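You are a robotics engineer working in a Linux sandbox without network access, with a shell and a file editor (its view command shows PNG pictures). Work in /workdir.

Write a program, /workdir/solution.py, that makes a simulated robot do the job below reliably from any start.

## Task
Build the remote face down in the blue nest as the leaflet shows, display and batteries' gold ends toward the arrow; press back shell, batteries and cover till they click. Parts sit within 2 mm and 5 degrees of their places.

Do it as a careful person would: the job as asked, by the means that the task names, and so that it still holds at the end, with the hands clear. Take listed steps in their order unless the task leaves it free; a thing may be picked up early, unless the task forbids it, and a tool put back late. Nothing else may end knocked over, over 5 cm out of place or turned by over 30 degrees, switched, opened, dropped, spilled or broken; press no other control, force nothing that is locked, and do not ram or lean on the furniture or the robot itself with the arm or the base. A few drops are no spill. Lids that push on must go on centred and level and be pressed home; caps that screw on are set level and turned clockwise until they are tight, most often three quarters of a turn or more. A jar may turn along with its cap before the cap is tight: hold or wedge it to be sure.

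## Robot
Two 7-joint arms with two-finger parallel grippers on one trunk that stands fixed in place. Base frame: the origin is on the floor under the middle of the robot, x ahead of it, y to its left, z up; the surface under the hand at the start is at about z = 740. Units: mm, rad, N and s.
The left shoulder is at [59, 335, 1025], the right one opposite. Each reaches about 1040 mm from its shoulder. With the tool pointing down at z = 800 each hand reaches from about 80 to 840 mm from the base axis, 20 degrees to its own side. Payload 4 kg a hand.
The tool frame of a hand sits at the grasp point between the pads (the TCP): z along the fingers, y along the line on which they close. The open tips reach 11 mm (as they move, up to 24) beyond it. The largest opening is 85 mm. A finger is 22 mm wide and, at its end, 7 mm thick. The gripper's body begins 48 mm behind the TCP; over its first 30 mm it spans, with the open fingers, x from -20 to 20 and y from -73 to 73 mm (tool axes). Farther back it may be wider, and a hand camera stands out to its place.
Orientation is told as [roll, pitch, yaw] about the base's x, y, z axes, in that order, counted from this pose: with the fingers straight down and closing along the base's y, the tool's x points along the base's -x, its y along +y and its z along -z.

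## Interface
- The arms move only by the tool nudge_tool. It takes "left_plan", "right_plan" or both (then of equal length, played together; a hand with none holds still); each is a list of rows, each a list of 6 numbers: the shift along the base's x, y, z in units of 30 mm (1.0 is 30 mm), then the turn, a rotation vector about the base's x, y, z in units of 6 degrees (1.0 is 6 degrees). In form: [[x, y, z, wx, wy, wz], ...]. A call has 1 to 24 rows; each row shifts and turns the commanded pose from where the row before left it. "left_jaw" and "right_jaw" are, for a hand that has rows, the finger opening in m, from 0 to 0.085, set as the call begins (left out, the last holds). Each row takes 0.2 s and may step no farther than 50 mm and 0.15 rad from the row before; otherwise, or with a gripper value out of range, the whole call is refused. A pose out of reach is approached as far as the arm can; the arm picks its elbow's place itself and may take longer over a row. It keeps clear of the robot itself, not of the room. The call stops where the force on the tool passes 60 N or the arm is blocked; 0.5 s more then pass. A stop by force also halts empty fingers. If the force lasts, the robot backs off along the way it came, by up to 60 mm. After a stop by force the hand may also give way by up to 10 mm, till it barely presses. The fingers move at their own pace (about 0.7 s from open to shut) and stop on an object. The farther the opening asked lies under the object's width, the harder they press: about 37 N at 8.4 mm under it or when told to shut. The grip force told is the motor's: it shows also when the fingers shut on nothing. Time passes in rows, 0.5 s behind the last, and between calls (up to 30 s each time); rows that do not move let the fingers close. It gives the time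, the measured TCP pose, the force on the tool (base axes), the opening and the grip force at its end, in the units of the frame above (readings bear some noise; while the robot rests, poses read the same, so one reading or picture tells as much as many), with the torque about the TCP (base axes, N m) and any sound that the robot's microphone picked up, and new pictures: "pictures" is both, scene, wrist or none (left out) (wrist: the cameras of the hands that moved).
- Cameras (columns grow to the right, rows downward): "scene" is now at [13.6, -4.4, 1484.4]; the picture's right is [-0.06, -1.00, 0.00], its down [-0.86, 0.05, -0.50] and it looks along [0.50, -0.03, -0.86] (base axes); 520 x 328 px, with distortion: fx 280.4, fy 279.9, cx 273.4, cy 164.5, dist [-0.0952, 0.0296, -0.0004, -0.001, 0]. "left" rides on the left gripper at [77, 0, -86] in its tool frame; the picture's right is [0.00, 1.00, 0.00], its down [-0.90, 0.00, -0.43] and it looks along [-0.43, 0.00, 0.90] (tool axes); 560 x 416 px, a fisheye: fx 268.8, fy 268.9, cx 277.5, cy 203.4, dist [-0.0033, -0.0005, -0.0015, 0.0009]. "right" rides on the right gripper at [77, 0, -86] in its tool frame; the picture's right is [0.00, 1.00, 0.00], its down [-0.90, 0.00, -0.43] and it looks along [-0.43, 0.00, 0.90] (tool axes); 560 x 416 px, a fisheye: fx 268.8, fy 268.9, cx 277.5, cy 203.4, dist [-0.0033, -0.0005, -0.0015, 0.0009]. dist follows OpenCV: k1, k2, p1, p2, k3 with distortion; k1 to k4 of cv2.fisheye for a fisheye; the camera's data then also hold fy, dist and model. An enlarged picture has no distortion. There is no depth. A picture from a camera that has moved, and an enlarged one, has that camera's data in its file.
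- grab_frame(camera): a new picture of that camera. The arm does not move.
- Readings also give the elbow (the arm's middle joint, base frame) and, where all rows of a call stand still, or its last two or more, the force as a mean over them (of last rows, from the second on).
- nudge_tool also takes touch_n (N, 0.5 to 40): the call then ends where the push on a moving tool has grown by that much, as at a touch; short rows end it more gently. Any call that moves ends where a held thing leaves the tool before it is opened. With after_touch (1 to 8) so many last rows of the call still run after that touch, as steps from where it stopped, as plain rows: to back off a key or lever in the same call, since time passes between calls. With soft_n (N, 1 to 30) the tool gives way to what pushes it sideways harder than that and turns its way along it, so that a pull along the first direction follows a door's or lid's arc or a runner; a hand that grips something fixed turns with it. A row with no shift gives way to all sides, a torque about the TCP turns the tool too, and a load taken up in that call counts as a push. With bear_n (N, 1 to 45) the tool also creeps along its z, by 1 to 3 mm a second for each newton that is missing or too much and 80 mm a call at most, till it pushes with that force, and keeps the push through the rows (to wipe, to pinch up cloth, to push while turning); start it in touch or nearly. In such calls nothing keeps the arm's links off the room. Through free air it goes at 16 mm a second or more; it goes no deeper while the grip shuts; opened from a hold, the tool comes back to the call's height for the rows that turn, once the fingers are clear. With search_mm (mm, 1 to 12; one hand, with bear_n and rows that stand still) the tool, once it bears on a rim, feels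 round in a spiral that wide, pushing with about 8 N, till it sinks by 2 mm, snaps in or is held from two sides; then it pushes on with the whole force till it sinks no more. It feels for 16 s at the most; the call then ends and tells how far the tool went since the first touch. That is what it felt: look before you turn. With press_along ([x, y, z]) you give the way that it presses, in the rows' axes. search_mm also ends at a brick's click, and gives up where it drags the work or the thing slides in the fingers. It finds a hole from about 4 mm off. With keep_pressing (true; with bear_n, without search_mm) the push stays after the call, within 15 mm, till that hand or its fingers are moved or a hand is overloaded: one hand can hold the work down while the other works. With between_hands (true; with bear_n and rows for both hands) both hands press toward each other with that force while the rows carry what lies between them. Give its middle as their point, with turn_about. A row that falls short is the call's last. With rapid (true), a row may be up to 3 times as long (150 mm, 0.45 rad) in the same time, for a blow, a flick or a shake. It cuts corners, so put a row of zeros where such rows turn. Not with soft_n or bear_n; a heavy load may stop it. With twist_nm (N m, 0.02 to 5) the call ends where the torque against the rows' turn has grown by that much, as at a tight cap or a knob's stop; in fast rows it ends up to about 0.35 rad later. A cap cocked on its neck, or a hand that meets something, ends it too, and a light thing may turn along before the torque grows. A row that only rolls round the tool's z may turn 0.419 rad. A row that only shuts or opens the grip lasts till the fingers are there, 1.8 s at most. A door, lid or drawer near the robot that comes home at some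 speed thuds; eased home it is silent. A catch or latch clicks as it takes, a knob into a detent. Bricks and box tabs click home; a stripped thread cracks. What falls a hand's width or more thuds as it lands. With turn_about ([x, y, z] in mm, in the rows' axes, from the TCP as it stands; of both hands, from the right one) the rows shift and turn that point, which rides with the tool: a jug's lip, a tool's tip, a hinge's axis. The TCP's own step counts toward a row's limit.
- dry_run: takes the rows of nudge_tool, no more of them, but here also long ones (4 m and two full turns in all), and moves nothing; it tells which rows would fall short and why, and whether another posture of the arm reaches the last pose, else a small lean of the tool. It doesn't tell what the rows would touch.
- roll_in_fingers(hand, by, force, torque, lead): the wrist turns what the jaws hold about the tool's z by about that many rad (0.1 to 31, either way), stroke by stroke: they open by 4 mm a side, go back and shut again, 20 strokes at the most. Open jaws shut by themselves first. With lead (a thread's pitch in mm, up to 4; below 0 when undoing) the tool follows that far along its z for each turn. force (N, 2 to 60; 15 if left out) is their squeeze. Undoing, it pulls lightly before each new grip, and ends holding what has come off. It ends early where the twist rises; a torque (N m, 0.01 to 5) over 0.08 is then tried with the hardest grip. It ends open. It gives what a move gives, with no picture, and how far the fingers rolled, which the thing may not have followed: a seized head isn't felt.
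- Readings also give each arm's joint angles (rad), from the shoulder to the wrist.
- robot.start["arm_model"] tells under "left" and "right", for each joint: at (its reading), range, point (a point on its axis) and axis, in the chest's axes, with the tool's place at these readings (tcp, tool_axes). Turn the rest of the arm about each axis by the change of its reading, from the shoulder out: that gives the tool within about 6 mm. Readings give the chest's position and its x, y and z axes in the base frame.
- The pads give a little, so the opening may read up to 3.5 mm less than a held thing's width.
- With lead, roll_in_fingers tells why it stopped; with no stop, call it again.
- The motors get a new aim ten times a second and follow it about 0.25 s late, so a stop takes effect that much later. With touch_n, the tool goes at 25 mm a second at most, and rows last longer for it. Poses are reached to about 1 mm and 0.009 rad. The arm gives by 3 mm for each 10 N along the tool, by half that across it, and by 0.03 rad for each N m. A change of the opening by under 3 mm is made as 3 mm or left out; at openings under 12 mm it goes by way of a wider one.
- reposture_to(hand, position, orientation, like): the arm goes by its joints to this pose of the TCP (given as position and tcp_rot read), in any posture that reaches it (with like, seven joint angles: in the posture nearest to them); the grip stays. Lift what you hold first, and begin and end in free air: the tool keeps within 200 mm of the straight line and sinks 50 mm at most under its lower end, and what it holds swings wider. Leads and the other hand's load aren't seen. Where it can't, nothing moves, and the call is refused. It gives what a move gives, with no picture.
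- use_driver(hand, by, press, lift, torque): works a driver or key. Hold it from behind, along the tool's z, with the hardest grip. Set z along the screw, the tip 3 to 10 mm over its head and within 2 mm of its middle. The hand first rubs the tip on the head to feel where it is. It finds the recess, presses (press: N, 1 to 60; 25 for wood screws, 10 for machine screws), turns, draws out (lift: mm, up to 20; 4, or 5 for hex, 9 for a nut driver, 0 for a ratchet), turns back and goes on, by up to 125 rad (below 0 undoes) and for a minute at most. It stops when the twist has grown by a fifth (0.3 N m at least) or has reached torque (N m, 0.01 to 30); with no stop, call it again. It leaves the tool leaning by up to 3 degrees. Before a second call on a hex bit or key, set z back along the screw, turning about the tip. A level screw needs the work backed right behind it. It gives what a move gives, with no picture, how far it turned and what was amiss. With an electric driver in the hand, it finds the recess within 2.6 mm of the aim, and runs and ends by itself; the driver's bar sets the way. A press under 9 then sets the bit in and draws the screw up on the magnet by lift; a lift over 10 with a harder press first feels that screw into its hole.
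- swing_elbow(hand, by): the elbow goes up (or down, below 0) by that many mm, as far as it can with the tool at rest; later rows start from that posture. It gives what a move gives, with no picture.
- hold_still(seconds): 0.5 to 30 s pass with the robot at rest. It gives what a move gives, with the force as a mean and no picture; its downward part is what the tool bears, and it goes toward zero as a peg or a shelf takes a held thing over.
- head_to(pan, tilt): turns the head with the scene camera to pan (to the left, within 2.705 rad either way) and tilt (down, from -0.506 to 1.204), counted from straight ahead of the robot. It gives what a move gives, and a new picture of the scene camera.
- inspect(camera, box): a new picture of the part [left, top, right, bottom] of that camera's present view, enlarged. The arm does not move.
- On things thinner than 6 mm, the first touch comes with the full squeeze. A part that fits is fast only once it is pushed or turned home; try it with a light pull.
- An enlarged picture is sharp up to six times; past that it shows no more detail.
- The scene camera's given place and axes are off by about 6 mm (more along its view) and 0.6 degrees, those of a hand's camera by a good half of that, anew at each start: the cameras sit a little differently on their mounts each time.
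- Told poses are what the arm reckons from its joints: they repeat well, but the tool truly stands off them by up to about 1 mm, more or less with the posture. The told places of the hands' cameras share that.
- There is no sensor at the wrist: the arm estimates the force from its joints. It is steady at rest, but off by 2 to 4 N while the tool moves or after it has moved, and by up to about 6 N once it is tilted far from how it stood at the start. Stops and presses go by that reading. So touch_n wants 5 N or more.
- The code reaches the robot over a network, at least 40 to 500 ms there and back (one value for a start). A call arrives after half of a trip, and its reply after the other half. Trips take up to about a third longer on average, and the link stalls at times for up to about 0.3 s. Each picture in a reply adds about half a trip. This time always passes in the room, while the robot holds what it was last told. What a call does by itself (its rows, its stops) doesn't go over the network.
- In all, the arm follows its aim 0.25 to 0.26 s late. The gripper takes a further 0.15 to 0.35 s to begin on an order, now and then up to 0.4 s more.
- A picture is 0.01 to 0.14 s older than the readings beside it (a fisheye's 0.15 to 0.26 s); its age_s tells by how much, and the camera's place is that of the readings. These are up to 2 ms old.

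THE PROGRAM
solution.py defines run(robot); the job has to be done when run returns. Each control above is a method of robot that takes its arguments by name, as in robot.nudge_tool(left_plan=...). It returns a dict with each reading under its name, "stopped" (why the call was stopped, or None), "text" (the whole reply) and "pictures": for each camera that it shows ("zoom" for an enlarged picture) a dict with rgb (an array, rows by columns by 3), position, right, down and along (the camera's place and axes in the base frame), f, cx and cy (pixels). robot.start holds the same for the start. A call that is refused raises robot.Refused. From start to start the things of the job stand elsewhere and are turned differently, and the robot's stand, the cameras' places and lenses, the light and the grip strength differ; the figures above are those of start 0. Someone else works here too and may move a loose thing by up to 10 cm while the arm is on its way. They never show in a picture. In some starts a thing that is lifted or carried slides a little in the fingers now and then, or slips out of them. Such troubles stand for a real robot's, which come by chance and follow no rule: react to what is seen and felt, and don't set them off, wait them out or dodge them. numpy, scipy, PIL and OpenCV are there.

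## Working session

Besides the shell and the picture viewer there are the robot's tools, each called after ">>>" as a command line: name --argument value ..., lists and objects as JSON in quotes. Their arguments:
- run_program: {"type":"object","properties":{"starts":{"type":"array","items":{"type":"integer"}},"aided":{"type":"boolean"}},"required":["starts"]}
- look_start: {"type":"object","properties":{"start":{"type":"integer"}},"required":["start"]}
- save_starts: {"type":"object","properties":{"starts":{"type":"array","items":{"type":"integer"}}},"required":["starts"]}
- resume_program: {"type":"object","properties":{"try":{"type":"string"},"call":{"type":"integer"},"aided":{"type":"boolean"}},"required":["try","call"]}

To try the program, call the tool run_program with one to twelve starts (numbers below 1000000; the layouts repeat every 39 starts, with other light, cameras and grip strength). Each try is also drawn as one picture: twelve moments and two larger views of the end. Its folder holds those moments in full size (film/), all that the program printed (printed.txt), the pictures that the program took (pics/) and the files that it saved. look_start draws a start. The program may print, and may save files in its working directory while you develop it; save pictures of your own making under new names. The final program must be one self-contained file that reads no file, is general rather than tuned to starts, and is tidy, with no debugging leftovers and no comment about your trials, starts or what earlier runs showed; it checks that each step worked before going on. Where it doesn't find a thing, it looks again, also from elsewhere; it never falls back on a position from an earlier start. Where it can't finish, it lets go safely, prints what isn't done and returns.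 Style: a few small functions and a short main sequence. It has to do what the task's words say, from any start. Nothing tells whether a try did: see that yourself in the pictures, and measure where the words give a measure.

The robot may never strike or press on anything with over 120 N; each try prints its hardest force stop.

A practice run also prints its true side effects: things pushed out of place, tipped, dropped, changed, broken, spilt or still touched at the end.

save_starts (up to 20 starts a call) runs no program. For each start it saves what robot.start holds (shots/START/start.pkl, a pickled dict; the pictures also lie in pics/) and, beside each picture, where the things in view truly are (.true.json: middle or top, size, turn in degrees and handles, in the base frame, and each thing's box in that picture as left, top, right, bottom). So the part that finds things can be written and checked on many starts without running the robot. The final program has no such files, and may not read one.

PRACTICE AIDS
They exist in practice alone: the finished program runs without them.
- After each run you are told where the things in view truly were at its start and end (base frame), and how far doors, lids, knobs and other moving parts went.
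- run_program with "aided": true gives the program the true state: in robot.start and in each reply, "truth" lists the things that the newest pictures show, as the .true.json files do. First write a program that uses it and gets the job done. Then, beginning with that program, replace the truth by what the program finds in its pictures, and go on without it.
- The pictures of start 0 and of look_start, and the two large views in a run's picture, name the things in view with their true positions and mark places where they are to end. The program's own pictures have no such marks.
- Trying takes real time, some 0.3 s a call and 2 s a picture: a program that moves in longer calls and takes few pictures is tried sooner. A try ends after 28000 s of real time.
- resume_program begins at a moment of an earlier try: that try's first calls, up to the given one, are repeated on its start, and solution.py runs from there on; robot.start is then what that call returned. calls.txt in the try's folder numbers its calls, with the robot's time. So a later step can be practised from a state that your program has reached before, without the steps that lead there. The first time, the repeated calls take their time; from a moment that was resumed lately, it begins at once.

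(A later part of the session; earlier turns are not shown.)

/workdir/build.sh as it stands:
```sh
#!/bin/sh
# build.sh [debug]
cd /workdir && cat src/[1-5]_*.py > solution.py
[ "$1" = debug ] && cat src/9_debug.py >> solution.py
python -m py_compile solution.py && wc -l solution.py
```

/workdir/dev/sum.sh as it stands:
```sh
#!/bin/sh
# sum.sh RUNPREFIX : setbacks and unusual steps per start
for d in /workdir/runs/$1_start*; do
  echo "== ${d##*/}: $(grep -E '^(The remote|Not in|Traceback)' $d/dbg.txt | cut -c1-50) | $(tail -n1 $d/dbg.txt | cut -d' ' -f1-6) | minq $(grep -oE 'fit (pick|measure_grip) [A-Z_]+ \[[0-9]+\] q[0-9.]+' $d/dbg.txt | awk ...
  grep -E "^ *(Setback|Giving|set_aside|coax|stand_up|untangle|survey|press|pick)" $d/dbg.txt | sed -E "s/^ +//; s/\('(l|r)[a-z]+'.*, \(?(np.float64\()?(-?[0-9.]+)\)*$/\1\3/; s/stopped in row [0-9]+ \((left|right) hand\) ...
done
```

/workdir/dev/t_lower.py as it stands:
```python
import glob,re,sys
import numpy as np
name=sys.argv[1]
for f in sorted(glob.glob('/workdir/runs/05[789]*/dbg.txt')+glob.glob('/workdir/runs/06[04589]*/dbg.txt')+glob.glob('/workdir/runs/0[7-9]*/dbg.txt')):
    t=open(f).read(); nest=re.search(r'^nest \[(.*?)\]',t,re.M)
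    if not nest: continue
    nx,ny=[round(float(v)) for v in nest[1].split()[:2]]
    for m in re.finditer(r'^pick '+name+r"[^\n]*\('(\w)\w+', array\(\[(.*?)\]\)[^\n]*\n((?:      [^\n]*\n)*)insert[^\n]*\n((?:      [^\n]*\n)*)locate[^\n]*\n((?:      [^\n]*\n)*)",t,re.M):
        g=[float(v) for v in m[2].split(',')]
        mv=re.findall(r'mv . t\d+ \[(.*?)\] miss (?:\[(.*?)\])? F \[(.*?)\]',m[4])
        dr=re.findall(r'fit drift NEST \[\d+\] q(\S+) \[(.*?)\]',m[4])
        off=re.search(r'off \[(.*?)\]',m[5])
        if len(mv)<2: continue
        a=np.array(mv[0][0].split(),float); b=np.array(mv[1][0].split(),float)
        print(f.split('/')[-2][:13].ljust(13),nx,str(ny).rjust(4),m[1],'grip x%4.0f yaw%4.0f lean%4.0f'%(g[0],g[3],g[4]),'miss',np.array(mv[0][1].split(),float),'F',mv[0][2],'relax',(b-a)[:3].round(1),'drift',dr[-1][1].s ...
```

>>> resume_program --try "068_start227" --call 454

```text
start 227: the program ran to its end; ended at 1566 s after 121 calls; force stops 0; side effects: none; picture: runs/073_start227/film.png
truly, at the start (base frame, mm): front shell middle [697.0, 317.0, 757.0], turned -90.0 degrees; rubber keypad middle [588.0, 166.0, 750.0], turned -80.0 degrees; display middle [725.0, 325.0, 755.0], turned -90.0 degrees; circuit board middle [433.0, 220.0, 746.0], turned 151.0 degrees; infrared window middle [625.0, -73.0, 749.0], turned -99.0 degrees; back shell middle [660.0, 16.0, 752.0], turned -77.0 degrees; small battery middle [627.0, -106.0, 757.0], turned -90.0 degrees; small battery middle [627.0, -181.0, 757.0], turned -90.0 degrees; battery cover middle [478.0, -118.0, 743.0], turned -105.0 degrees
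truly, at the end (base frame, mm): front shell middle [675.0, 110.0, 756.0], turned -90.0 degrees; back shell middle [675.0, 110.0, 765.0], turned -90.0 degrees; small battery middle [629.0, 121.0, 766.0], turned -91.0 degrees; battery cover middle [630.0, 109.0, 770.0], turned 90.0 degrees
The remote is built.
```

```bash
cd /workdir && cut -c1-230 runs/073_start227/dbg.txt | head -130
```

```text
nest [675.22 110.32 752.    -0.06   0.     0.  ] leaflet [170.7 107.4 -10.5   9.1   0.    0. ]
locate first battery 
      fit drift NEST [0, 1] q0.89 [-0.4  0.3  0.1 -0.1 -0.  -0. ] d [-0.4  0.3  0.1 -0.1 -0.  -0. ]
      fit follow_shell BACK [0, 1] q0.60 [-0.3  3.1  4.9  0.4 -0.   0. ] d [0.4 0.8 0.2 0.5 0.  0. ]
      fit follow_shell BACK [0, 1] q0.88 [-0.2  3.9  5.6  0.1  0.3  6.2] d [ 0.1  0.8 -1.3 -0.2 -1.2  6.2]
      => first battery BATTERY [-46.3  14.   19.   -0.    0.    0. ] off [-0.3  2.   5.  -0.   0.   0. ]
Setback: the shell had left its seat
locate back shell 
      fit check BACK [2, 3] q0.88 [-0.1  3.9  5.5  0.2  0.3  6.4] d [-0.4  0.3  0.  -0.   0.   0.2]
      fit drift NEST [2, 3] q0.89 [-0.4  0.2  0.1 -0.1  0.  -0. ] d [-0.4  0.2  0.1 -0.1  0.  -0. ]
      => back shell BACK [0.2 3.7 5.5 0.3 0.3 6.4] off [0.2 3.7 0.9 0.3 0.3 6.4]
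pick back shell ('left', array([-6. ,  0.1, 24.6, -0. ,  0. , -0. ]), 50.6, np.float64(0.4))
      fit pick BACK [4] q0.87 [0.4 3.7 5.5 0.1 0.3 6.4] d [ 0.2 -0.   0.  -0.2 -0.   0. ]
      mv l t1346 [-5.9  0.5 29.1 -0.2  0.4  6.5] miss [-0.4 -0.5 -0.2] F [-0.7, -0.7, -1.3] w 57.2 0.1   
      mv l t1348 [-5.   1.1 29.8 -0.2  0.3  6.5] miss  F [-2.3, 0.3, -2.4] w 50.8 18.4   
insert  
      fit measure_grip BACK [5] q0.89 [-0.3  0.1 32.6  0.1 -0.2  0.1] d [-0.4 -0.  -0.1 -0.  -0.   0.1]
      fit measure_grip BACK [5] q0.87 [-0.4  0.1 32.3  0.1  0.1  0.3] d [-0.5  0.  -0.4 -0.   0.2  0.3]
      fit drift NEST [5] q0.61 [ 0.   0.1 -0.3 -0.1  0.   0. ] d [ 0.   0.1 -0.3 -0.1  0.   0. ]
      fit measure_grip BACK [6] q0.87 [-0.2  0.1 18.5  0.1 -0.   0.2] d [-0.3  0.1 -0.  -0.   0.2  0.1]
      fit measure_grip BACK [6] q0.88 [-0.2  0.2 18.5  0.1  0.   0.4] d [-0.3  0.1 -0.1 -0.   0.2  0.3]
      fit drift NEST [6] q0.53 [-0.   0.1 -0.5 -0.1  0.   0. ] d [-0.   0.1 -0.5 -0.1  0.   0. ]
      mv l t1357 [-5.   0.3 29.2 -0.6  0.1 -0.4] miss [-0.1  0.2  1.5] F [-3.7, 0.7, -1.9] w 50.8 18.5   
      mv l t1359 [-5.   0.3 27.8 -0.6  0.  -0.3] miss  F [-0.8, -0.8, -4.2] w 56.0 0.1   
locate back shell 
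      fit check BACK [7, 8] q0.89 [-0.1  0.4  4.9 -0.2  0.3  0.5] d [-0.1  0.3 -1.2 -0.1  0.3  0.5]
      fit drift NEST [7, 8] q0.81 [-0.1  0.3  0.3 -0.1 -0.   0. ] d [-0.1  0.3  0.3 -0.1 -0.   0. ]
      => back shell BACK [ 0.   0.   4.6 -0.1  0.3  0.5] off [ 0.   0.  -0.  -0.1  0.3  0.5]
locate first battery 
      fit drift NEST [9, 10] q0.74 [-0.1  0.2 -0.3 -0.1 -0.  -0. ] d [-0.1  0.2 -0.3 -0.1 -0.  -0. ]
      fit follow_shell BACK [9, 10] q0.87 [ 0.   0.2  4.2 -0.2  0.  -0. ] d [ 0.1 -0.1 -0.1 -0.   0.  -0. ]
      fit follow_shell BACK [9, 10] q0.88 [ 0.   0.2  4.2 -0.2  0.1  0. ] d [ 0.1  0.  -2.   0.  -1.4  0. ]
      fit follow_shell BACK [9, 10] q0.88 [ 0.   0.2  4.2 -0.2  0.1 -0. ] d [-0.   0.  -2.   0.   1.6 -0. ]
      fit check BATTERY [9, 10] q0.78 [-46.2  12.3  17.   -4.5  -0.9  -0.1] d [ 0.1 -1.7 -2.  -4.5 -0.9 -0.1]
      fit drift NEST [9, 10] q0.74 [-0.1  0.2 -0.3 -0.1 -0.  -0. ] d [-0.1  0.2 -0.3 -0.1 -0.  -0. ]
      => first battery BATTERY [-46.1  12.   17.3  -4.4  -0.9  -0.1] off [-0.2 -0.1  3.3 -4.3 -0.9 -0.1]
press first battery 
      mv l t1382 [-45.4  11.1  42.8   0.1  -0.3   0. ] miss [ 0.7 -0.8 34. ] F [-1.2, 1.0, 3.7] w 0.0 24.4 stopped in row 19 (left hand): the force on the tool changed by as much as was asked; the  ['heard: snap'] 
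locate first battery 
      fit drift NEST [11, 12] q0.93 [-0.4  0.2  0.2 -0.1 -0.  -0. ] d [-0.4  0.2  0.2 -0.1 -0.  -0. ]
      fit follow_shell BACK [11, 12] q0.87 [-1.   0.2  4.7 -0.1 -0.  -0. ] d [-0.7  0.1 -0.   0.   0.   0. ]
      fit follow_shell BACK [11, 12] q0.87 [-0.9  0.2  4.7 -0.1  0.2  0.1] d [ 0.1  0.  -2.   0.1 -1.3  0.1]
      fit follow_shell BACK [11, 12] q0.87 [-0.9  0.2  4.7 -0.1  0.2  0.1] d [-0.   0.  -2.   0.1  1.7  0.1]
      fit check BATTERY [11, 12] q0.77 [-46.9  12.2  14.7  -0.3   0.4  -0.7] d [-0.8  0.2  2.4  4.1  1.3 -0.6]
      fit drift NEST [11, 12] q0.93 [-0.4  0.2  0.2 -0.1 -0.  -0. ] d [-0.4  0.2  0.2 -0.1 -0.  -0. ]
      => first battery BATTERY [-46.5  12.   14.5  -0.2   0.4  -0.7] off [ 0.  -0.1  0.5 -0.1  0.4 -0.7]
locate second battery 
      fit check BATTERY [13, 14] q0.96 [ -47.2 -216.4    5.2   -0.     0.2   -0.2] d [-0.2  0.   0.8 -0.   1.5 -0. ]
      => second battery BATTERY [ -47.2 -216.4    5.2   -0.     0.2   -0.2] 
pick second battery ('right', array([-18.5,  -0. ,  21.5,   0. ,   0. ,   0. ]), 10.5, np.float64(0.4))
      fit pick BATTERY [15] q0.95 [ -47.1 -216.1    5.2    0.1    0.2   -0.2] d [ 0.1  0.3  0.   0.1 -0.   0. ]
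      mv r t1412 [ -65.4 -216.2   25.8   -0.1    0.1   -0.3] miss [ 0.1 -0.2 -0.3] F [1.4, 1.8, -1.5] w 16.0 0.0   
      mv r t1414 [ -65.4 -216.1   26.2   -0.1    0.1   -0.3] miss  F [2.5, 2.2, -1.3] w 10.0 23.2   
insert  
      fit measure_grip BATTERY [16] q0.92 [-47.4 -11.4  44.7   0.2   0.1   0. ] d [-0.3  0.1 -0.1  0.2  0.1 -0. ]
      fit measure_grip BATTERY [16] q0.88 [-47.3 -11.4  44.5  -0.    0.4   0. ] d [-0.2  0.2 -0.2 -0.1  0.3 -0. ]
      fit drift NEST [16] q0.37 [ 0.6 -0.5 -0.1  0.1 -0.  -0. ] d [ 0.6 -0.5 -0.1  0.1 -0.  -0. ]
      fit measure_grip BATTERY [17] q0.82 [-46.3 -12.1  29.7   0.6   0.3  -0.1] d [-0.1  0.3 -0.   0.3  0.  -0. ]
      fit measure_grip BATTERY [17] q0.81 [-46.2 -12.1  29.6   0.6   0.4  -0.1] d [-0.   0.4 -0.1  0.3  0.1 -0.1]
      fit drift NEST [17] q0.27 [ 0.4 -0.2 -0.2  0.  -0.  -0. ] d [ 0.4 -0.2 -0.2  0.  -0.  -0. ]
      mv r t1423 [-64.1 -12.5  43.8  -0.6  -0.5  -0.1] miss [ 0.1 -0.1  0.5] F [-0.2, -0.8, 0.3] w 10.0 23.3   
      mv r t1425 [-64.1 -12.5  43.8  -1.   -0.5  -0.1] miss  F [1.0, -0.2, 0.0] w 15.2 0.0   
locate second battery 
      fit drift NEST [18, 19] q0.87 [ 0.4 -0.4 -0.1  0.  -0.  -0. ] d [ 0.4 -0.4 -0.1  0.  -0.  -0. ]
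      fit follow_shell BACK [18, 19] q0.89 [-0.  -0.6  4.4  0.1 -0.  -0. ] d [ 0.2 -0.2 -0.1  0.2  0.   0. ]
      fit follow_shell BACK [18, 19] q0.89 [ 0.  -0.5  4.4  0.2  0.2  0.5] d [ 0.1  0.1 -2.   0.  -1.3  0.5]
      fit follow_shell BACK [18, 19] q0.89 [ 0.  -0.5  4.4  0.2  0.2  0.5] d [-0.   0.1 -2.   0.   1.7  0.5]
      fit check BATTERY [18, 19] q0.72 [-46.  -12.7  19.9  -0.9   2.7   0.1] d [ 0.2 -0.6  1.1 -0.8  2.7  0.1]
      fit drift NEST [18, 19] q0.87 [ 0.4 -0.4 -0.1  0.  -0.  -0. ] d [ 0.4 -0.4 -0.1  0.  -0.  -0. ]
      => second battery BATTERY [-46.4 -12.2  20.1  -0.9   2.7   0.1] off [-0.  -0.   6.1 -1.   2.7  0.1]
press second battery 
      mv r t1447 [-44.3 -11.2  44.5  -0.1 -12.3   0.3] miss [ 0.4  1.1 31.8] F [-1.5, 1.8, 3.4] w 0.0 23.3 stopped in row 22 (right hand): the force on the tool changed by as much as was asked; the ['heard: snap'] 
locate second battery 
      fit drift NEST [20, 21] q0.88 [ 0.4 -0.3 -0.2  0.  -0.  -0. ] d [ 0.4 -0.3 -0.2  0.  -0.  -0. ]
      fit follow_shell BACK [20, 21] q0.93 [ 0.3 -0.3  4.5  0.5 -0.  -0. ] d [ 0.3  0.1  0.1  0.3  0.  -0. ]
      fit follow_shell BACK [20, 21] q0.94 [ 0.3 -0.3  4.4  0.5  0.2 -0. ] d [ 0.1  0.  -2.1  0.  -1.3 -0. ]
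      fit follow_shell BACK [20, 21] q0.94 [ 0.3 -0.3  4.4  0.5  0.1 -0. ] d [-0.   0.  -2.1  0.   1.7 -0. ]
      fit check BATTERY [20, 21] q0.78 [-45.7 -12.8  14.   -0.8   1.1   0.5] d [ 0.8 -0.6 -1.   0.2 -1.6  0.4]
      fit drift NEST [20, 21] q0.88 [ 0.4 -0.3 -0.2  0.  -0.  -0. ] d [ 0.4 -0.3 -0.2  0.  -0.  -0. ]
      => second battery BATTERY [-46.1 -12.5  14.2  -0.8   1.2   0.5] off [-0.1 -0.1  0.2 -1.2  1.2  0.5]
locate battery cover 
      fit check COVER [22, 23] q1.00 [-196.  -228.1  -12.2  164.7    0.3   -0.3] d [ 0.1 -0.5 -0.   0.1  0.4  6.1]
      => battery cover COVER [-196.  -228.1  -12.2  164.7    0.3   -0.3] 
      fit drift NEST [24, 25] q0.96 [-0.4  0.5 -0.2 -0.1 -0.  -0. ] d [-0.4  0.5 -0.2 -0.1 -0.  -0. ]
      fit follow_shell BACK [24, 25] q0.87 [-0.5  0.3  4.5  0.3 -0.  -0. ] d [-0.  -0.1  0.1 -0.1  0.  -0. ]
      fit follow_shell BACK [24, 25] q0.88 [-0.4  0.4  4.5  0.3  0.3 -0.2] d [ 0.1  0.  -2.   0.  -1.2 -0.1]
      fit follow_shell BACK [24, 25] q0.88 [-0.5  0.3  4.5  0.3  0.3 -0.2] d [ 0.   0.  -2.   0.   1.8 -0.1]
      fit check BATTERY [24, 25] q0.76 [-46.8  12.5  14.    0.2   0.5  -1.9] d [-0.2  0.5 -0.6  0.4  0.1 -1.1]
      fit drift NEST [24, 25] q0.96 [-0.4  0.5 -0.2 -0.1 -0.  -0. ] d [-0.4  0.5 -0.2 -0.1 -0.  -0. ]
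      fit drift NEST [26, 27] q0.97 [-0.6  0.5 -0.2 -0.1 -0.   0. ] d [-0.6  0.5 -0.2 -0.1 -0.   0. ]
      fit follow_shell BACK [26, 27] q0.86 [-0.7  0.4  4.6  0.3  0.  -0. ] d [ 0.  -0.   0.1  0.   0.  -0. ]
      fit follow_shell BACK [26, 27] q0.86 [-0.6  0.4  4.5  0.3  0.3 -0.1] d [ 0.1  0.  -2.   0.  -1.2 -0.1]
      fit follow_shell BACK [26, 27] q0.86 [-0.6  0.4  4.5  0.3  0.3 -0.1] d [-0.   0.  -2.   0.   1.8 -0.1]
      fit check BATTERY [26, 27] q0.71 [-46.7 -11.8  14.    0.    0.8   0.1] d [-0.6  0.7 -0.3  0.9 -0.3 -0.4]
      fit drift NEST [26, 27] q0.97 [-0.6  0.5 -0.2 -0.1 -0.   0. ] d [-0.6  0.5 -0.2 -0.1 -0.   0. ]
pick battery cover ('right', array([  2.1,   0. ,  22.8,  -0. , -12. ,   0. ]), 50.1, np.float64(0.4))
      fit pick COVER [28] q0.88 [-196.1 -228.3  -12.1  164.8    0.3   -0.3] d [ 0.   0.3  0.   0.1 -0.  -0. ]
      mv r t1509 [-198.8 -227.5   10.3  164.7  -11.7   -0.4] miss [-0.5  0.3  0.4] F [2.9, 0.8, 0.0] w 56.0 0.0   
      mv r t1511 [-198.3 -227.5   11.   165.1  -11.7   -0.3] miss  F [1.0, 0.8, 1.7] w 50.4 19.8   
insert  
      fit measure_grip COVER [29] q0.69 [-45.4  -0.4  42.9   0.1  -1.9  -0.1] d [-0.1  0.   0.1  0.  -1.7 -0.1]
      fit measure_grip COVER [29] q0.70 [-46.   -0.8  45.8   0.2  -5.8   0. ] d [-0.7 -0.5  3.   0.1 -5.6  0.1]
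      fit drift NEST [29] q0.55 [ 0.3 -0.3 -0.2 -0.  -0.  -0. ] d [ 0.3 -0.3 -0.2 -0.  -0.  -0. ]
      fit measure_grip COVER [30] q0.66 [-44.8  -0.9  28.3   0.8   1.1  -0.1] d [-0.3  0.   0.1  0.1  0.9  0. ]
      fit measure_grip COVER [30] q0.73 [-44.1  -0.5  31.1   1.9  -7.1   1.8] d [ 0.4  0.4  2.9  1.2 -7.3  2. ]
      fit drift NEST [30] q0.56 [-0.7 -0.4 -0.3 -0.  -0.  -0. ] d [-0.7 -0.4 -0.3 -0.  -0.  -0. ]
      mv r t1527 [-42.1  -0.7  39.4   0.3 -11.3   0. ] miss [0.8 0.3 2.7] F [1.3, 0.2, 3.5] w 50.4 19.0   
      mv r t1529 [-42.2  -0.8  39.6   0.5 -11.2  -0.1] miss  F [2.1, 0.9, -0.4] w 55.6 0.1   
locate battery cover 
      fit check COVER [31, 32] q1.00 [-45.   -1.   16.    0.6  -0.1  -0.4] d [ 0.8 -0.2 -0.8  0.2 -0.1 -0.4]
      fit drift NEST [31, 32] q0.86 [ 0.4 -0.4 -0.2  0.1 -0.  -0. ] d [ 0.4 -0.4 -0.2  0.1 -0.  -0. ]
      => battery cover COVER [-45.4  -0.6  16.2   0.5  -0.1  -0.4] off [-0.3 -0.1  1.   0.1 -0.1 -0.4]
press battery cover 
      mv l t1553 [-44.6  -0.7  45.5   0.2  -0.2  -0.1] miss [ 0.8 -0.1 36.9] F [-2.0, 1.2, 2.1] w 0.0 23.8 stopped in row 17 (left hand): the force on the tool changed by as much as was asked; the  ['heard: snap'] 
locate battery cover 
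      fit check COVER [33, 34] q0.89 [-45.8   0.2  15.5   0.3  -0.5   0.1] d [-0.4  0.8  0.3 -0.2 -0.5  0.4]
      fit drift NEST [33, 34] q0.91 [-0.4  0.5  0.2 -0.1 -0.   0. ] d [-0.4  0.5  0.2 -0.1 -0.   0. ]
      => battery cover COVER [-45.4  -0.3  15.2   0.4  -0.5   0.1] off [-0.3  0.2  0.  -0.  -0.5  0.1]
The remote is built.
cpu 11 MB 233 pictures 35 done ['front shell', 'display', 'keypad', 'infrared window', 'circuit board', 'back shell', 'first battery', 'second battery', 'battery cover']
```

```bash
cd /workdir && ./build.sh debug; mkdir -p dev/src_073 && cp src/*.py dev/src_073/
```

```text
1740 solution.py
```

>>> run_program --starts '[232,233,234,235,236,237,238]'

```text
start 232: the program ran to its end; ended at 804 s after 396 calls; force stops 0; side effects: none; picture: runs/074_start232/film.png
truly, at the start (base frame, mm): front shell middle [622.0, 315.0, 756.0], turned 178.0 degrees; rubber keypad middle [514.0, 142.0, 743.0], turned -158.0 degrees; display middle [720.0, 379.0, 754.0], turned -81.0 degrees; circuit board middle [663.0, 582.0, 746.0], turned -88.0 degrees; infrared window middle [671.0, -117.0, 749.0], turned -86.0 degrees; back shell middle [612.0, 2.0, 753.0], turned 94.0 degrees; small battery middle [627.0, -56.0, 757.0], turned -90.0 degrees; small battery middle [627.0, -131.0, 757.0], turned -90.0 degrees; battery cover middle [694.0, 106.0, 751.0], turned 66.0 degrees
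truly, at the end (base frame, mm): front shell middle [675.0, 160.0, 756.0], turned -90.0 degrees; rubber keypad middle [662.0, 160.0, 754.0], turned -90.0 degrees; display middle [721.0, 160.0, 755.0], turned -90.0 degrees; circuit board middle [674.0, 160.0, 763.0], turned -90.0 degrees; infrared window middle [748.0, 160.0, 759.0], turned -90.0 degrees; back shell middle [675.0, 160.0, 765.0], turned -90.0 degrees; small battery middle [629.0, 148.0, 766.0], turned -89.0 degrees; small battery middle [629.0, 172.0, 766.0], turned -91.0 degrees; battery cover middle [630.0, 160.0, 770.0], turned 90.0 degrees
The remote is built.

start 233: the program ran to its end; ended at 716 s after 367 calls; force stops 0; side effects: none; picture: runs/074_start233/film.png
truly, at the start (base frame, mm): front shell middle [476.0, 164.0, 744.0], turned -3.0 degrees; rubber keypad middle [563.0, 127.0, 748.0], turned 109.0 degrees; display middle [673.0, 275.0, 754.0], turned -88.0 degrees; circuit board middle [712.0, 398.0, 754.0], turned 143.0 degrees; infrared window middle [645.0, -236.0, 749.0], turned -104.0 degrees; back shell middle [539.0, -15.0, 751.0], turned -102.0 degrees; small battery middle [577.0, -156.0, 757.0], turned -90.0 degrees; small battery middle [577.0, -231.0, 757.0], turned -90.0 degrees; battery cover middle [417.0, -150.0, 743.0], turned 124.0 degrees; leaflet middle [847.0, -38.0, 873.0], turned -91.0 degrees
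truly, at the end (base frame, mm): front shell middle [625.0, 61.0, 756.0], turned -90.0 degrees; rubber keypad middle [612.0, 61.0, 754.0], turned -90.0 degrees; display middle [670.0, 61.0, 755.0], turned -90.0 degrees; circuit board middle [624.0, 61.0, 763.0], turned -90.0 degrees; infrared window middle [696.0, 60.0, 759.0], turned -90.0 degrees; back shell middle [625.0, 61.0, 765.0], turned -90.0 degrees; small battery middle [579.0, 49.0, 766.0], turned -89.0 degrees; small battery middle [579.0, 73.0, 766.0], turned -91.0 degrees; battery cover middle [580.0, 61.0, 770.0], turned 89.0 degrees
The remote is built.

start 234: the program ran to its end; ended at 1757 s after 561 calls; force stops 0; side effects: none; picture: runs/074_start234/film.png
truly, at the start (base frame, mm): front shell middle [703.0, 242.0, 757.0], turned 122.0 degrees; rubber keypad middle [466.0, 88.0, 743.0], turned 180.0 degrees; display middle [725.0, 275.0, 754.0], turned -90.0 degrees; circuit board middle [653.0, 429.0, 750.0], turned -125.0 degrees; infrared window middle [676.0, -205.0, 749.0], turned -86.0 degrees; back shell middle [674.0, -80.0, 753.0], turned -85.0 degrees; small battery middle [627.0, -156.0, 757.0], turned -90.0 degrees; small battery middle [627.0, -231.0, 757.0], turned -90.0 degrees; battery cover middle [702.0, -355.0, 743.0], turned 117.0 degrees
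truly, at the end (base frame, mm): front shell middle [675.0, 60.0, 756.0], turned -90.0 degrees; rubber keypad middle [662.0, 60.0, 754.0], turned -90.0 degrees; display middle [720.0, 60.0, 755.0], turned -90.0 degrees; circuit board middle [674.0, 60.0, 763.0], turned -90.0 degrees; infrared window middle [747.0, 61.0, 759.0], turned -90.0 degrees; back shell middle [675.0, 60.0, 765.0], turned -90.0 degrees; small battery middle [629.0, 48.0, 766.0], turned -91.0 degrees; small battery middle [629.0, 72.0, 766.0], turned -90.0 degrees; battery cover middle [630.0, 60.0, 770.0], turned 90.0 degrees
The remote is built.

start 235: the program ran to its end; ended at 671 s after 362 calls; force stops 0; side effects: none; picture: runs/074_start235/film.png
truly, at the start (base frame, mm): front shell middle [598.0, 213.0, 756.0], turned -88.0 degrees; rubber keypad middle [619.0, 80.0, 755.0], turned -144.0 degrees; display middle [675.0, 276.0, 754.0], turned -89.0 degrees; circuit board middle [496.0, 43.0, 746.0], turned 12.0 degrees; infrared window middle [640.0, -235.0, 749.0], turned -99.0 degrees; back shell middle [625.0, -75.0, 753.0], turned -90.0 degrees; small battery middle [577.0, -156.0, 757.0], turned -90.0 degrees; small battery middle [577.0, -231.0, 757.0], turned -90.0 degrees; battery cover middle [743.0, -228.0, 746.0], turned -15.0 degrees; leaflet middle [879.0, 194.0, 873.0], turned -91.0 degrees
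truly, at the end (base frame, mm): front shell middle [625.0, 60.0, 756.0], turned -90.0 degrees; rubber keypad middle [612.0, 60.0, 754.0], turned -90.0 degrees; display middle [671.0, 60.0, 755.0], turned -90.0 degrees; circuit board middle [625.0, 60.0, 763.0], turned -90.0 degrees; infrared window middle [698.0, 60.0, 759.0], turned -89.0 degrees; back shell middle [625.0, 60.0, 765.0], turned -90.0 degrees; small battery middle [579.0, 48.0, 766.0], turned -89.0 degrees; small battery middle [579.0, 72.0, 766.0], turned -90.0 degrees; battery cover middle [580.0, 60.0, 770.0], turned -90.0 degrees
The remote is built.

start 236: the program ran to its end; ended at 684 s after 336 calls; force stops 0; side effects: none; picture: runs/074_start236/film.png
truly, at the start (base frame, mm): front shell middle [478.0, 120.0, 744.0], turned -163.0 degrees; rubber keypad middle [678.0, 401.0, 743.0], turned -80.0 degrees; display middle [674.0, 221.0, 754.0], turned -84.0 degrees; circuit board middle [662.0, 87.0, 751.0], turned -88.0 degrees; infrared window middle [697.0, -254.0, 749.0], turned -82.0 degrees; back shell middle [469.0, -110.0, 751.0], turned -82.0 degrees; small battery middle [577.0, -206.0, 757.0], turned -90.0 degrees; small battery middle [577.0, -281.0, 757.0], turned -90.0 degrees; battery cover middle [475.0, -338.0, 743.0], turned -136.0 degrees; leaflet middle [865.0, 55.0, 873.0], turned -88.0 degrees
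truly, at the end (base frame, mm): front shell middle [625.0, 10.0, 756.0], turned -90.0 degrees; rubber keypad middle [612.0, 10.0, 754.0], turned -90.0 degrees; display middle [671.0, 10.0, 755.0], turned -90.0 degrees; circuit board middle [625.0, 10.0, 763.0], turned -90.0 degrees; infrared window middle [698.0, 10.0, 759.0], turned -90.0 degrees; back shell middle [625.0, 10.0, 765.0], turned -90.0 degrees; small battery middle [579.0, -2.0, 766.0], turned -91.0 degrees; small battery middle [579.0, 22.0, 766.0], turned -90.0 degrees; battery cover middle [580.0, 10.0, 770.0], turned 89.0 degrees
The remote is built.

start 237: the program ran to its end; ended at 645 s after 348 calls; force stops 0; side effects: none; picture: runs/074_start237/film.png
truly, at the start (base frame, mm): front shell middle [582.0, 267.0, 756.0], turned -143.0 degrees; rubber keypad middle [475.0, 235.0, 743.0], turned -7.0 degrees; display middle [679.0, 325.0, 754.0], turned -86.0 degrees; circuit board middle [551.0, 432.0, 750.0], turned 131.0 degrees; infrared window middle [609.0, -139.0, 749.0], turned -92.0 degrees; back shell middle [496.0, 35.0, 751.0], turned -107.0 degrees; small battery middle [577.0, -106.0, 757.0], turned -90.0 degrees; small battery middle [577.0, -181.0, 757.0], turned -90.0 degrees; battery cover middle [524.0, -273.0, 743.0], turned 173.0 degrees
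truly, at the end (base frame, mm): front shell middle [625.0, 110.0, 756.0], turned -90.0 degrees; rubber keypad middle [612.0, 110.0, 754.0], turned -90.0 degrees; display middle [671.0, 111.0, 755.0], turned -90.0 degrees; circuit board middle [625.0, 110.0, 763.0], turned -90.0 degrees; infrared window middle [698.0, 111.0, 759.0], turned 90.0 degrees; back shell middle [625.0, 110.0, 765.0], turned -90.0 degrees; small battery middle [579.0, 98.0, 766.0], turned -90.0 degrees; small battery middle [579.0, 122.0, 766.0], turned -91.0 degrees; battery cover middle [580.0, 110.0, 770.0], turned 90.0 degrees
The remote is built.

start 238: the program ran to its end; ended at 870 s after 413 calls; force stops 0; side effects: none; picture: runs/074_start238/film.png
truly, at the start (base frame, mm): front shell middle [659.0, 171.0, 756.0], turned -108.0 degrees; rubber keypad middle [524.0, 368.0, 746.0], turned 101.0 degrees; display middle [674.0, 275.0, 754.0], turned -97.0 degrees; circuit board middle [640.0, 449.0, 749.0], turned 135.0 degrees; infrared window middle [639.0, -222.0, 749.0], turned -82.0 degrees; back shell middle [529.0, -24.0, 751.0], turned 49.0 degrees; small battery middle [577.0, -156.0, 757.0], turned -90.0 degrees; small battery middle [577.0, -231.0, 757.0], turned -90.0 degrees; battery cover middle [501.0, -231.0, 743.0], turned 7.0 degrees
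truly, at the end (base frame, mm): front shell middle [625.0, 60.0, 756.0], turned -90.0 degrees; rubber keypad middle [612.0, 60.0, 754.0], turned -90.0 degrees; display middle [671.0, 60.0, 755.0], turned -90.0 degrees; circuit board middle [624.0, 60.0, 763.0], turned -90.0 degrees; infrared window middle [698.0, 60.0, 759.0], turned 90.0 degrees; back shell middle [625.0, 60.0, 765.0], turned -90.0 degrees; small battery middle [579.0, 48.0, 766.0], turned -91.0 degrees; small battery middle [579.0, 72.0, 766.0], turned -91.0 degrees; battery cover middle [580.0, 60.0, 770.0], turned -90.0 degrees
The remote is built.
```

```bash
cd /workdir; dev/sum.sh 074 1500; for s in 232 233 234 235 236 237 238; do grep -c snap runs/074_start$s/dbg.txt; done; python dev/t_lower.py back | tail -9; python dev/t_lower.py first | tail -9
```

```text
== 074_start232: The remote is built. | cpu 56 MB 429 pictures 125 | minq q0.66 measure_grip BATTERY
set_aside(battery) battery:l0.3 <left !the held thing left the tool> front:l-0.3 display:l-0.0 keypad:l-0.1 infrared:l0.9 circuit:l-0.5 back:l0.1 press(back) first:l1.1 press(first) second:l0.5 press(second) battery:l0.0 <left !the held thing left the tool> battery:r0.6 press(battery) 

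== 074_start233: The remote is built. | cpu 53 MB 424 pictures 117 | minq q0.00 pick COVER
set_aside(keypad) keypad:l0.0 front:l1.8 display:l0.1 keypad:l0.0 infrared:r0.3 circuit:l-0.2 back:l0.8 press(back) first:r0.2 press(first) second:r0.3 press(second) battery:r-0.1 <the battery cover has moved> battery:r4.8 press(battery) 

== 074_start234: The remote is built. | cpu 72 MB 430 pictures 150 | minq q0.18 pick FRONT
untangle(front) set_aside(front) front:l4.1 set_aside(front) front:r-0.0 <right !the held thing left the tool> set_aside(front) front:r-0.0 untangle(front) set_aside(front) front:r-0.1 <the front shell has moved> front:l2.0 <left !the held thing left the tool> front:l2.0 display:l0.7 keypad:l-0.1 infrared:r1.5 circuit:l-0.3 back:r0.5 press(back) first:r0.2 press(first) second:r0.3 press(second) battery:r-0.4 press(battery) 

== 074_start235: The remote is built. | cpu 59 MB 429 pictures 114 | minq q0.56 measure_grip BACK
set_aside(keypad) keypad:l-0.1 front:l-0.2 display:l0.1 keypad:l0.2 infrared:r0.2 circuit:l0.1 back:r0.1 press(back) first:r0.2 press(first) second:r0.3 press(second) battery:r1.5 press(battery) 

== 074_start236: The remote is built. | cpu 48 MB 424 pictures 107 | minq q0.47 measure_grip COVER
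front:l0.0 display:l0.5 keypad:l-0.1 infrared:r0.2 circuit:l0.0 back:r0.0 press(back) first:r0.2 press(first) second:r0.3 press(second) battery:r6.0 press(battery) 

== 074_start237: The remote is built. | cpu 48 MB 429 pictures 108 | minq q0.65 measure_grip COVER
front:l0.5 display:l0.0 keypad:l-0.2 infrared:l0.5 circuit:l-0.3 back:l0.1 press(back) first:r0.3 press(first) second:r0.4 <the grip on the second battery missed> second:r0.4 press(second) battery:r0.3 press(battery) 

== 074_start238: The remote is built. | cpu 56 MB 428 pictures 130 | minq q0.54 measure_grip COVER
front:l-0.2 display:l0.1 keypad:l-0.3 infrared:r0.2 circuit:l-0.2 <left !the held thing left the tool> circuit:l-0.1 circuit:l0.1 back:l0.2 press(back) first:r0.2 press(first) second:r0.3 press(second) set_aside(battery) battery:r-0.2 battery:l0.0 press(battery) 

4
4
4
4
4
4
4
068_start231  625   60 r grip x  -6 yaw   0 lean   0 miss [-0.2  0.   2.2] F 0.8, -0.1, 2.7 relax [-0.1  0.  -2.1] drift ['0.', '-0.2'] off ['-0.', '0.2', '1.2']
073_start227  675  110 l grip x  -6 yaw  -0 lean   0 miss [-0.1  0.2  1.5] F -3.7, 0.7, -1.9 relax [ 0.   0.  -1.4] drift ['-0.', '0.1'] off ['0.', '0.', '-0.']
074_start232  675  160 l grip x  -6 yaw   0 lean   0 miss [0.4 0.1 0.1] F 0.1, 1.0, 1.3 relax [-0.1  0.  -3.1] drift ['-0.2', '-0.3'] off ['0.4', '-0.', '1.1']
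074_start233  626   60 l grip x -30 yaw   0 lean   0 miss [ 0.1 -0.1  0.2] F -1.7, -0.3, -0.2 relax [ 0.4 -0.1 -3.3] drift ['0.1', '0.1'] off ['0.', '-0.3', '1.']
074_start234  675   60 r grip x  -4 yaw 180 lean  12 miss [ 0.6  0.6 -0.1] F 0.4, -1.8, -0.2 relax [-0.4 -0.3 -2.6] drift ['0.', '-0.2'] off ['0.1', '0.', '1.']
074_start235  625   60 r grip x  -6 yaw  -0 lean   0 miss [ 0.2 -0.1  0.5] F 2.1, 0.4, 1.9 relax [0.4 0.4 0. ] drift ['0.', '-0.2'] off ['-0.3', '-1.1', '1.']
074_start236  625   11 r grip x  -6 yaw   0 lean   0 miss [-0.3 -0.6  0.1] F 0.1, 0.3, 0.4 relax [ 0.4  0.5 -2.8] drift ['-0.', '0.3'] off ['0.1', '-0.2', '1.1']
074_start237  625  110 l grip x  -6 yaw   0 lean   0 miss [0.2 0.  0.4] F -0.5, -0.9, 0.6 relax [ 0.2 -0.4 -3.1] drift ['-0.1', '-0.2'] off ['0.5', '-0.5', '1.1']
074_start238  625   61 l grip x  -6 yaw  -0 lean   0 miss [-0.1  0.5  0.1] F 1.1, -0.6, -0.1 relax [ 0.6 -0.4 -2.8] drift ['0.', '0.1'] off ['0.5', '-0.', '1.']
068_start230  625  160 l grip x -18 yaw 180 lean   0 miss [-0.2 -0.7  2.5] F -0.4, -1.2, 5.6 relax [-0.1 -0.3  1. ] drift ['-0.2', '0.2'] off ['-0.7', '-0.5', '3.6']
068_start231  625   60 r grip x -18 yaw  -0 lean   0 miss [ 0.3 -1.4  3.6] F 0.0, -1.6, 1.2 relax [0.2 0.6 0.5] drift ['0.2', '0.'] off ['-0.1', '-0.4', '6.']
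074_start232  675  160 l grip x  13 yaw 180 lean  12 miss [ 0.2  0.2 -0.2] F 2.1, 3.8, 0.1 relax [0.  0.  0.1] drift ['-0.4', '-0.2'] off ['-1.2', '1.', '3.9']
074_start233  626   60 r grip x  18 yaw   0 lean   0 miss [ 0.1 -0.1  0.5] F -2.5, 0.5, -0.8 relax [0.  0.1 0. ] drift ['-0.', '-0.4'] off ['-0.4', '0.4', '5.3']
074_start234  675   60 r grip x -18 yaw   0 lean   0 miss [ 0.3 -0.1  0.1] F 0.4, 0.3, -0.4 relax [0.  0.1 0.1] drift ['0.', '-0.2'] off ['0.1', '0.5', '7.1']
074_start235  625   60 r grip x -18 yaw  -0 lean   0 miss [-0.1  0.4  0.1] F 0.1, 0.8, 3.4 relax [0.1 0.1 0.1] drift ['0.4', '0.2'] off ['-0.', '0.5', '5.9']
074_start236  625   11 r grip x -18 yaw 180 lean   0 miss [ 0.2 -0.  -0.2] F -0.8, 0.8, 0.2 relax [0.3 0.2 0.3] drift ['-0.1', '0.'] off ['-0.4', '0.2', '5.']
074_start237  625  110 r grip x -18 yaw   0 lean   0 miss [-0.   0.1  0.3] F 0.7, -0.3, -1.0 relax [0.  0.  0.1] drift ['-0.1', '0.3'] off ['0.3', '-0.1', '6.']
074_start238  625   61 r grip x  18 yaw  -0 lean   0 miss [-0.6  0.3 -0.1] F 1.9, 0.0, 0.4 relax [ 0.1 -0.5  0.4] drift ['0.', '-0.1'] off ['-0.2', '-0.5', '5.4']
```

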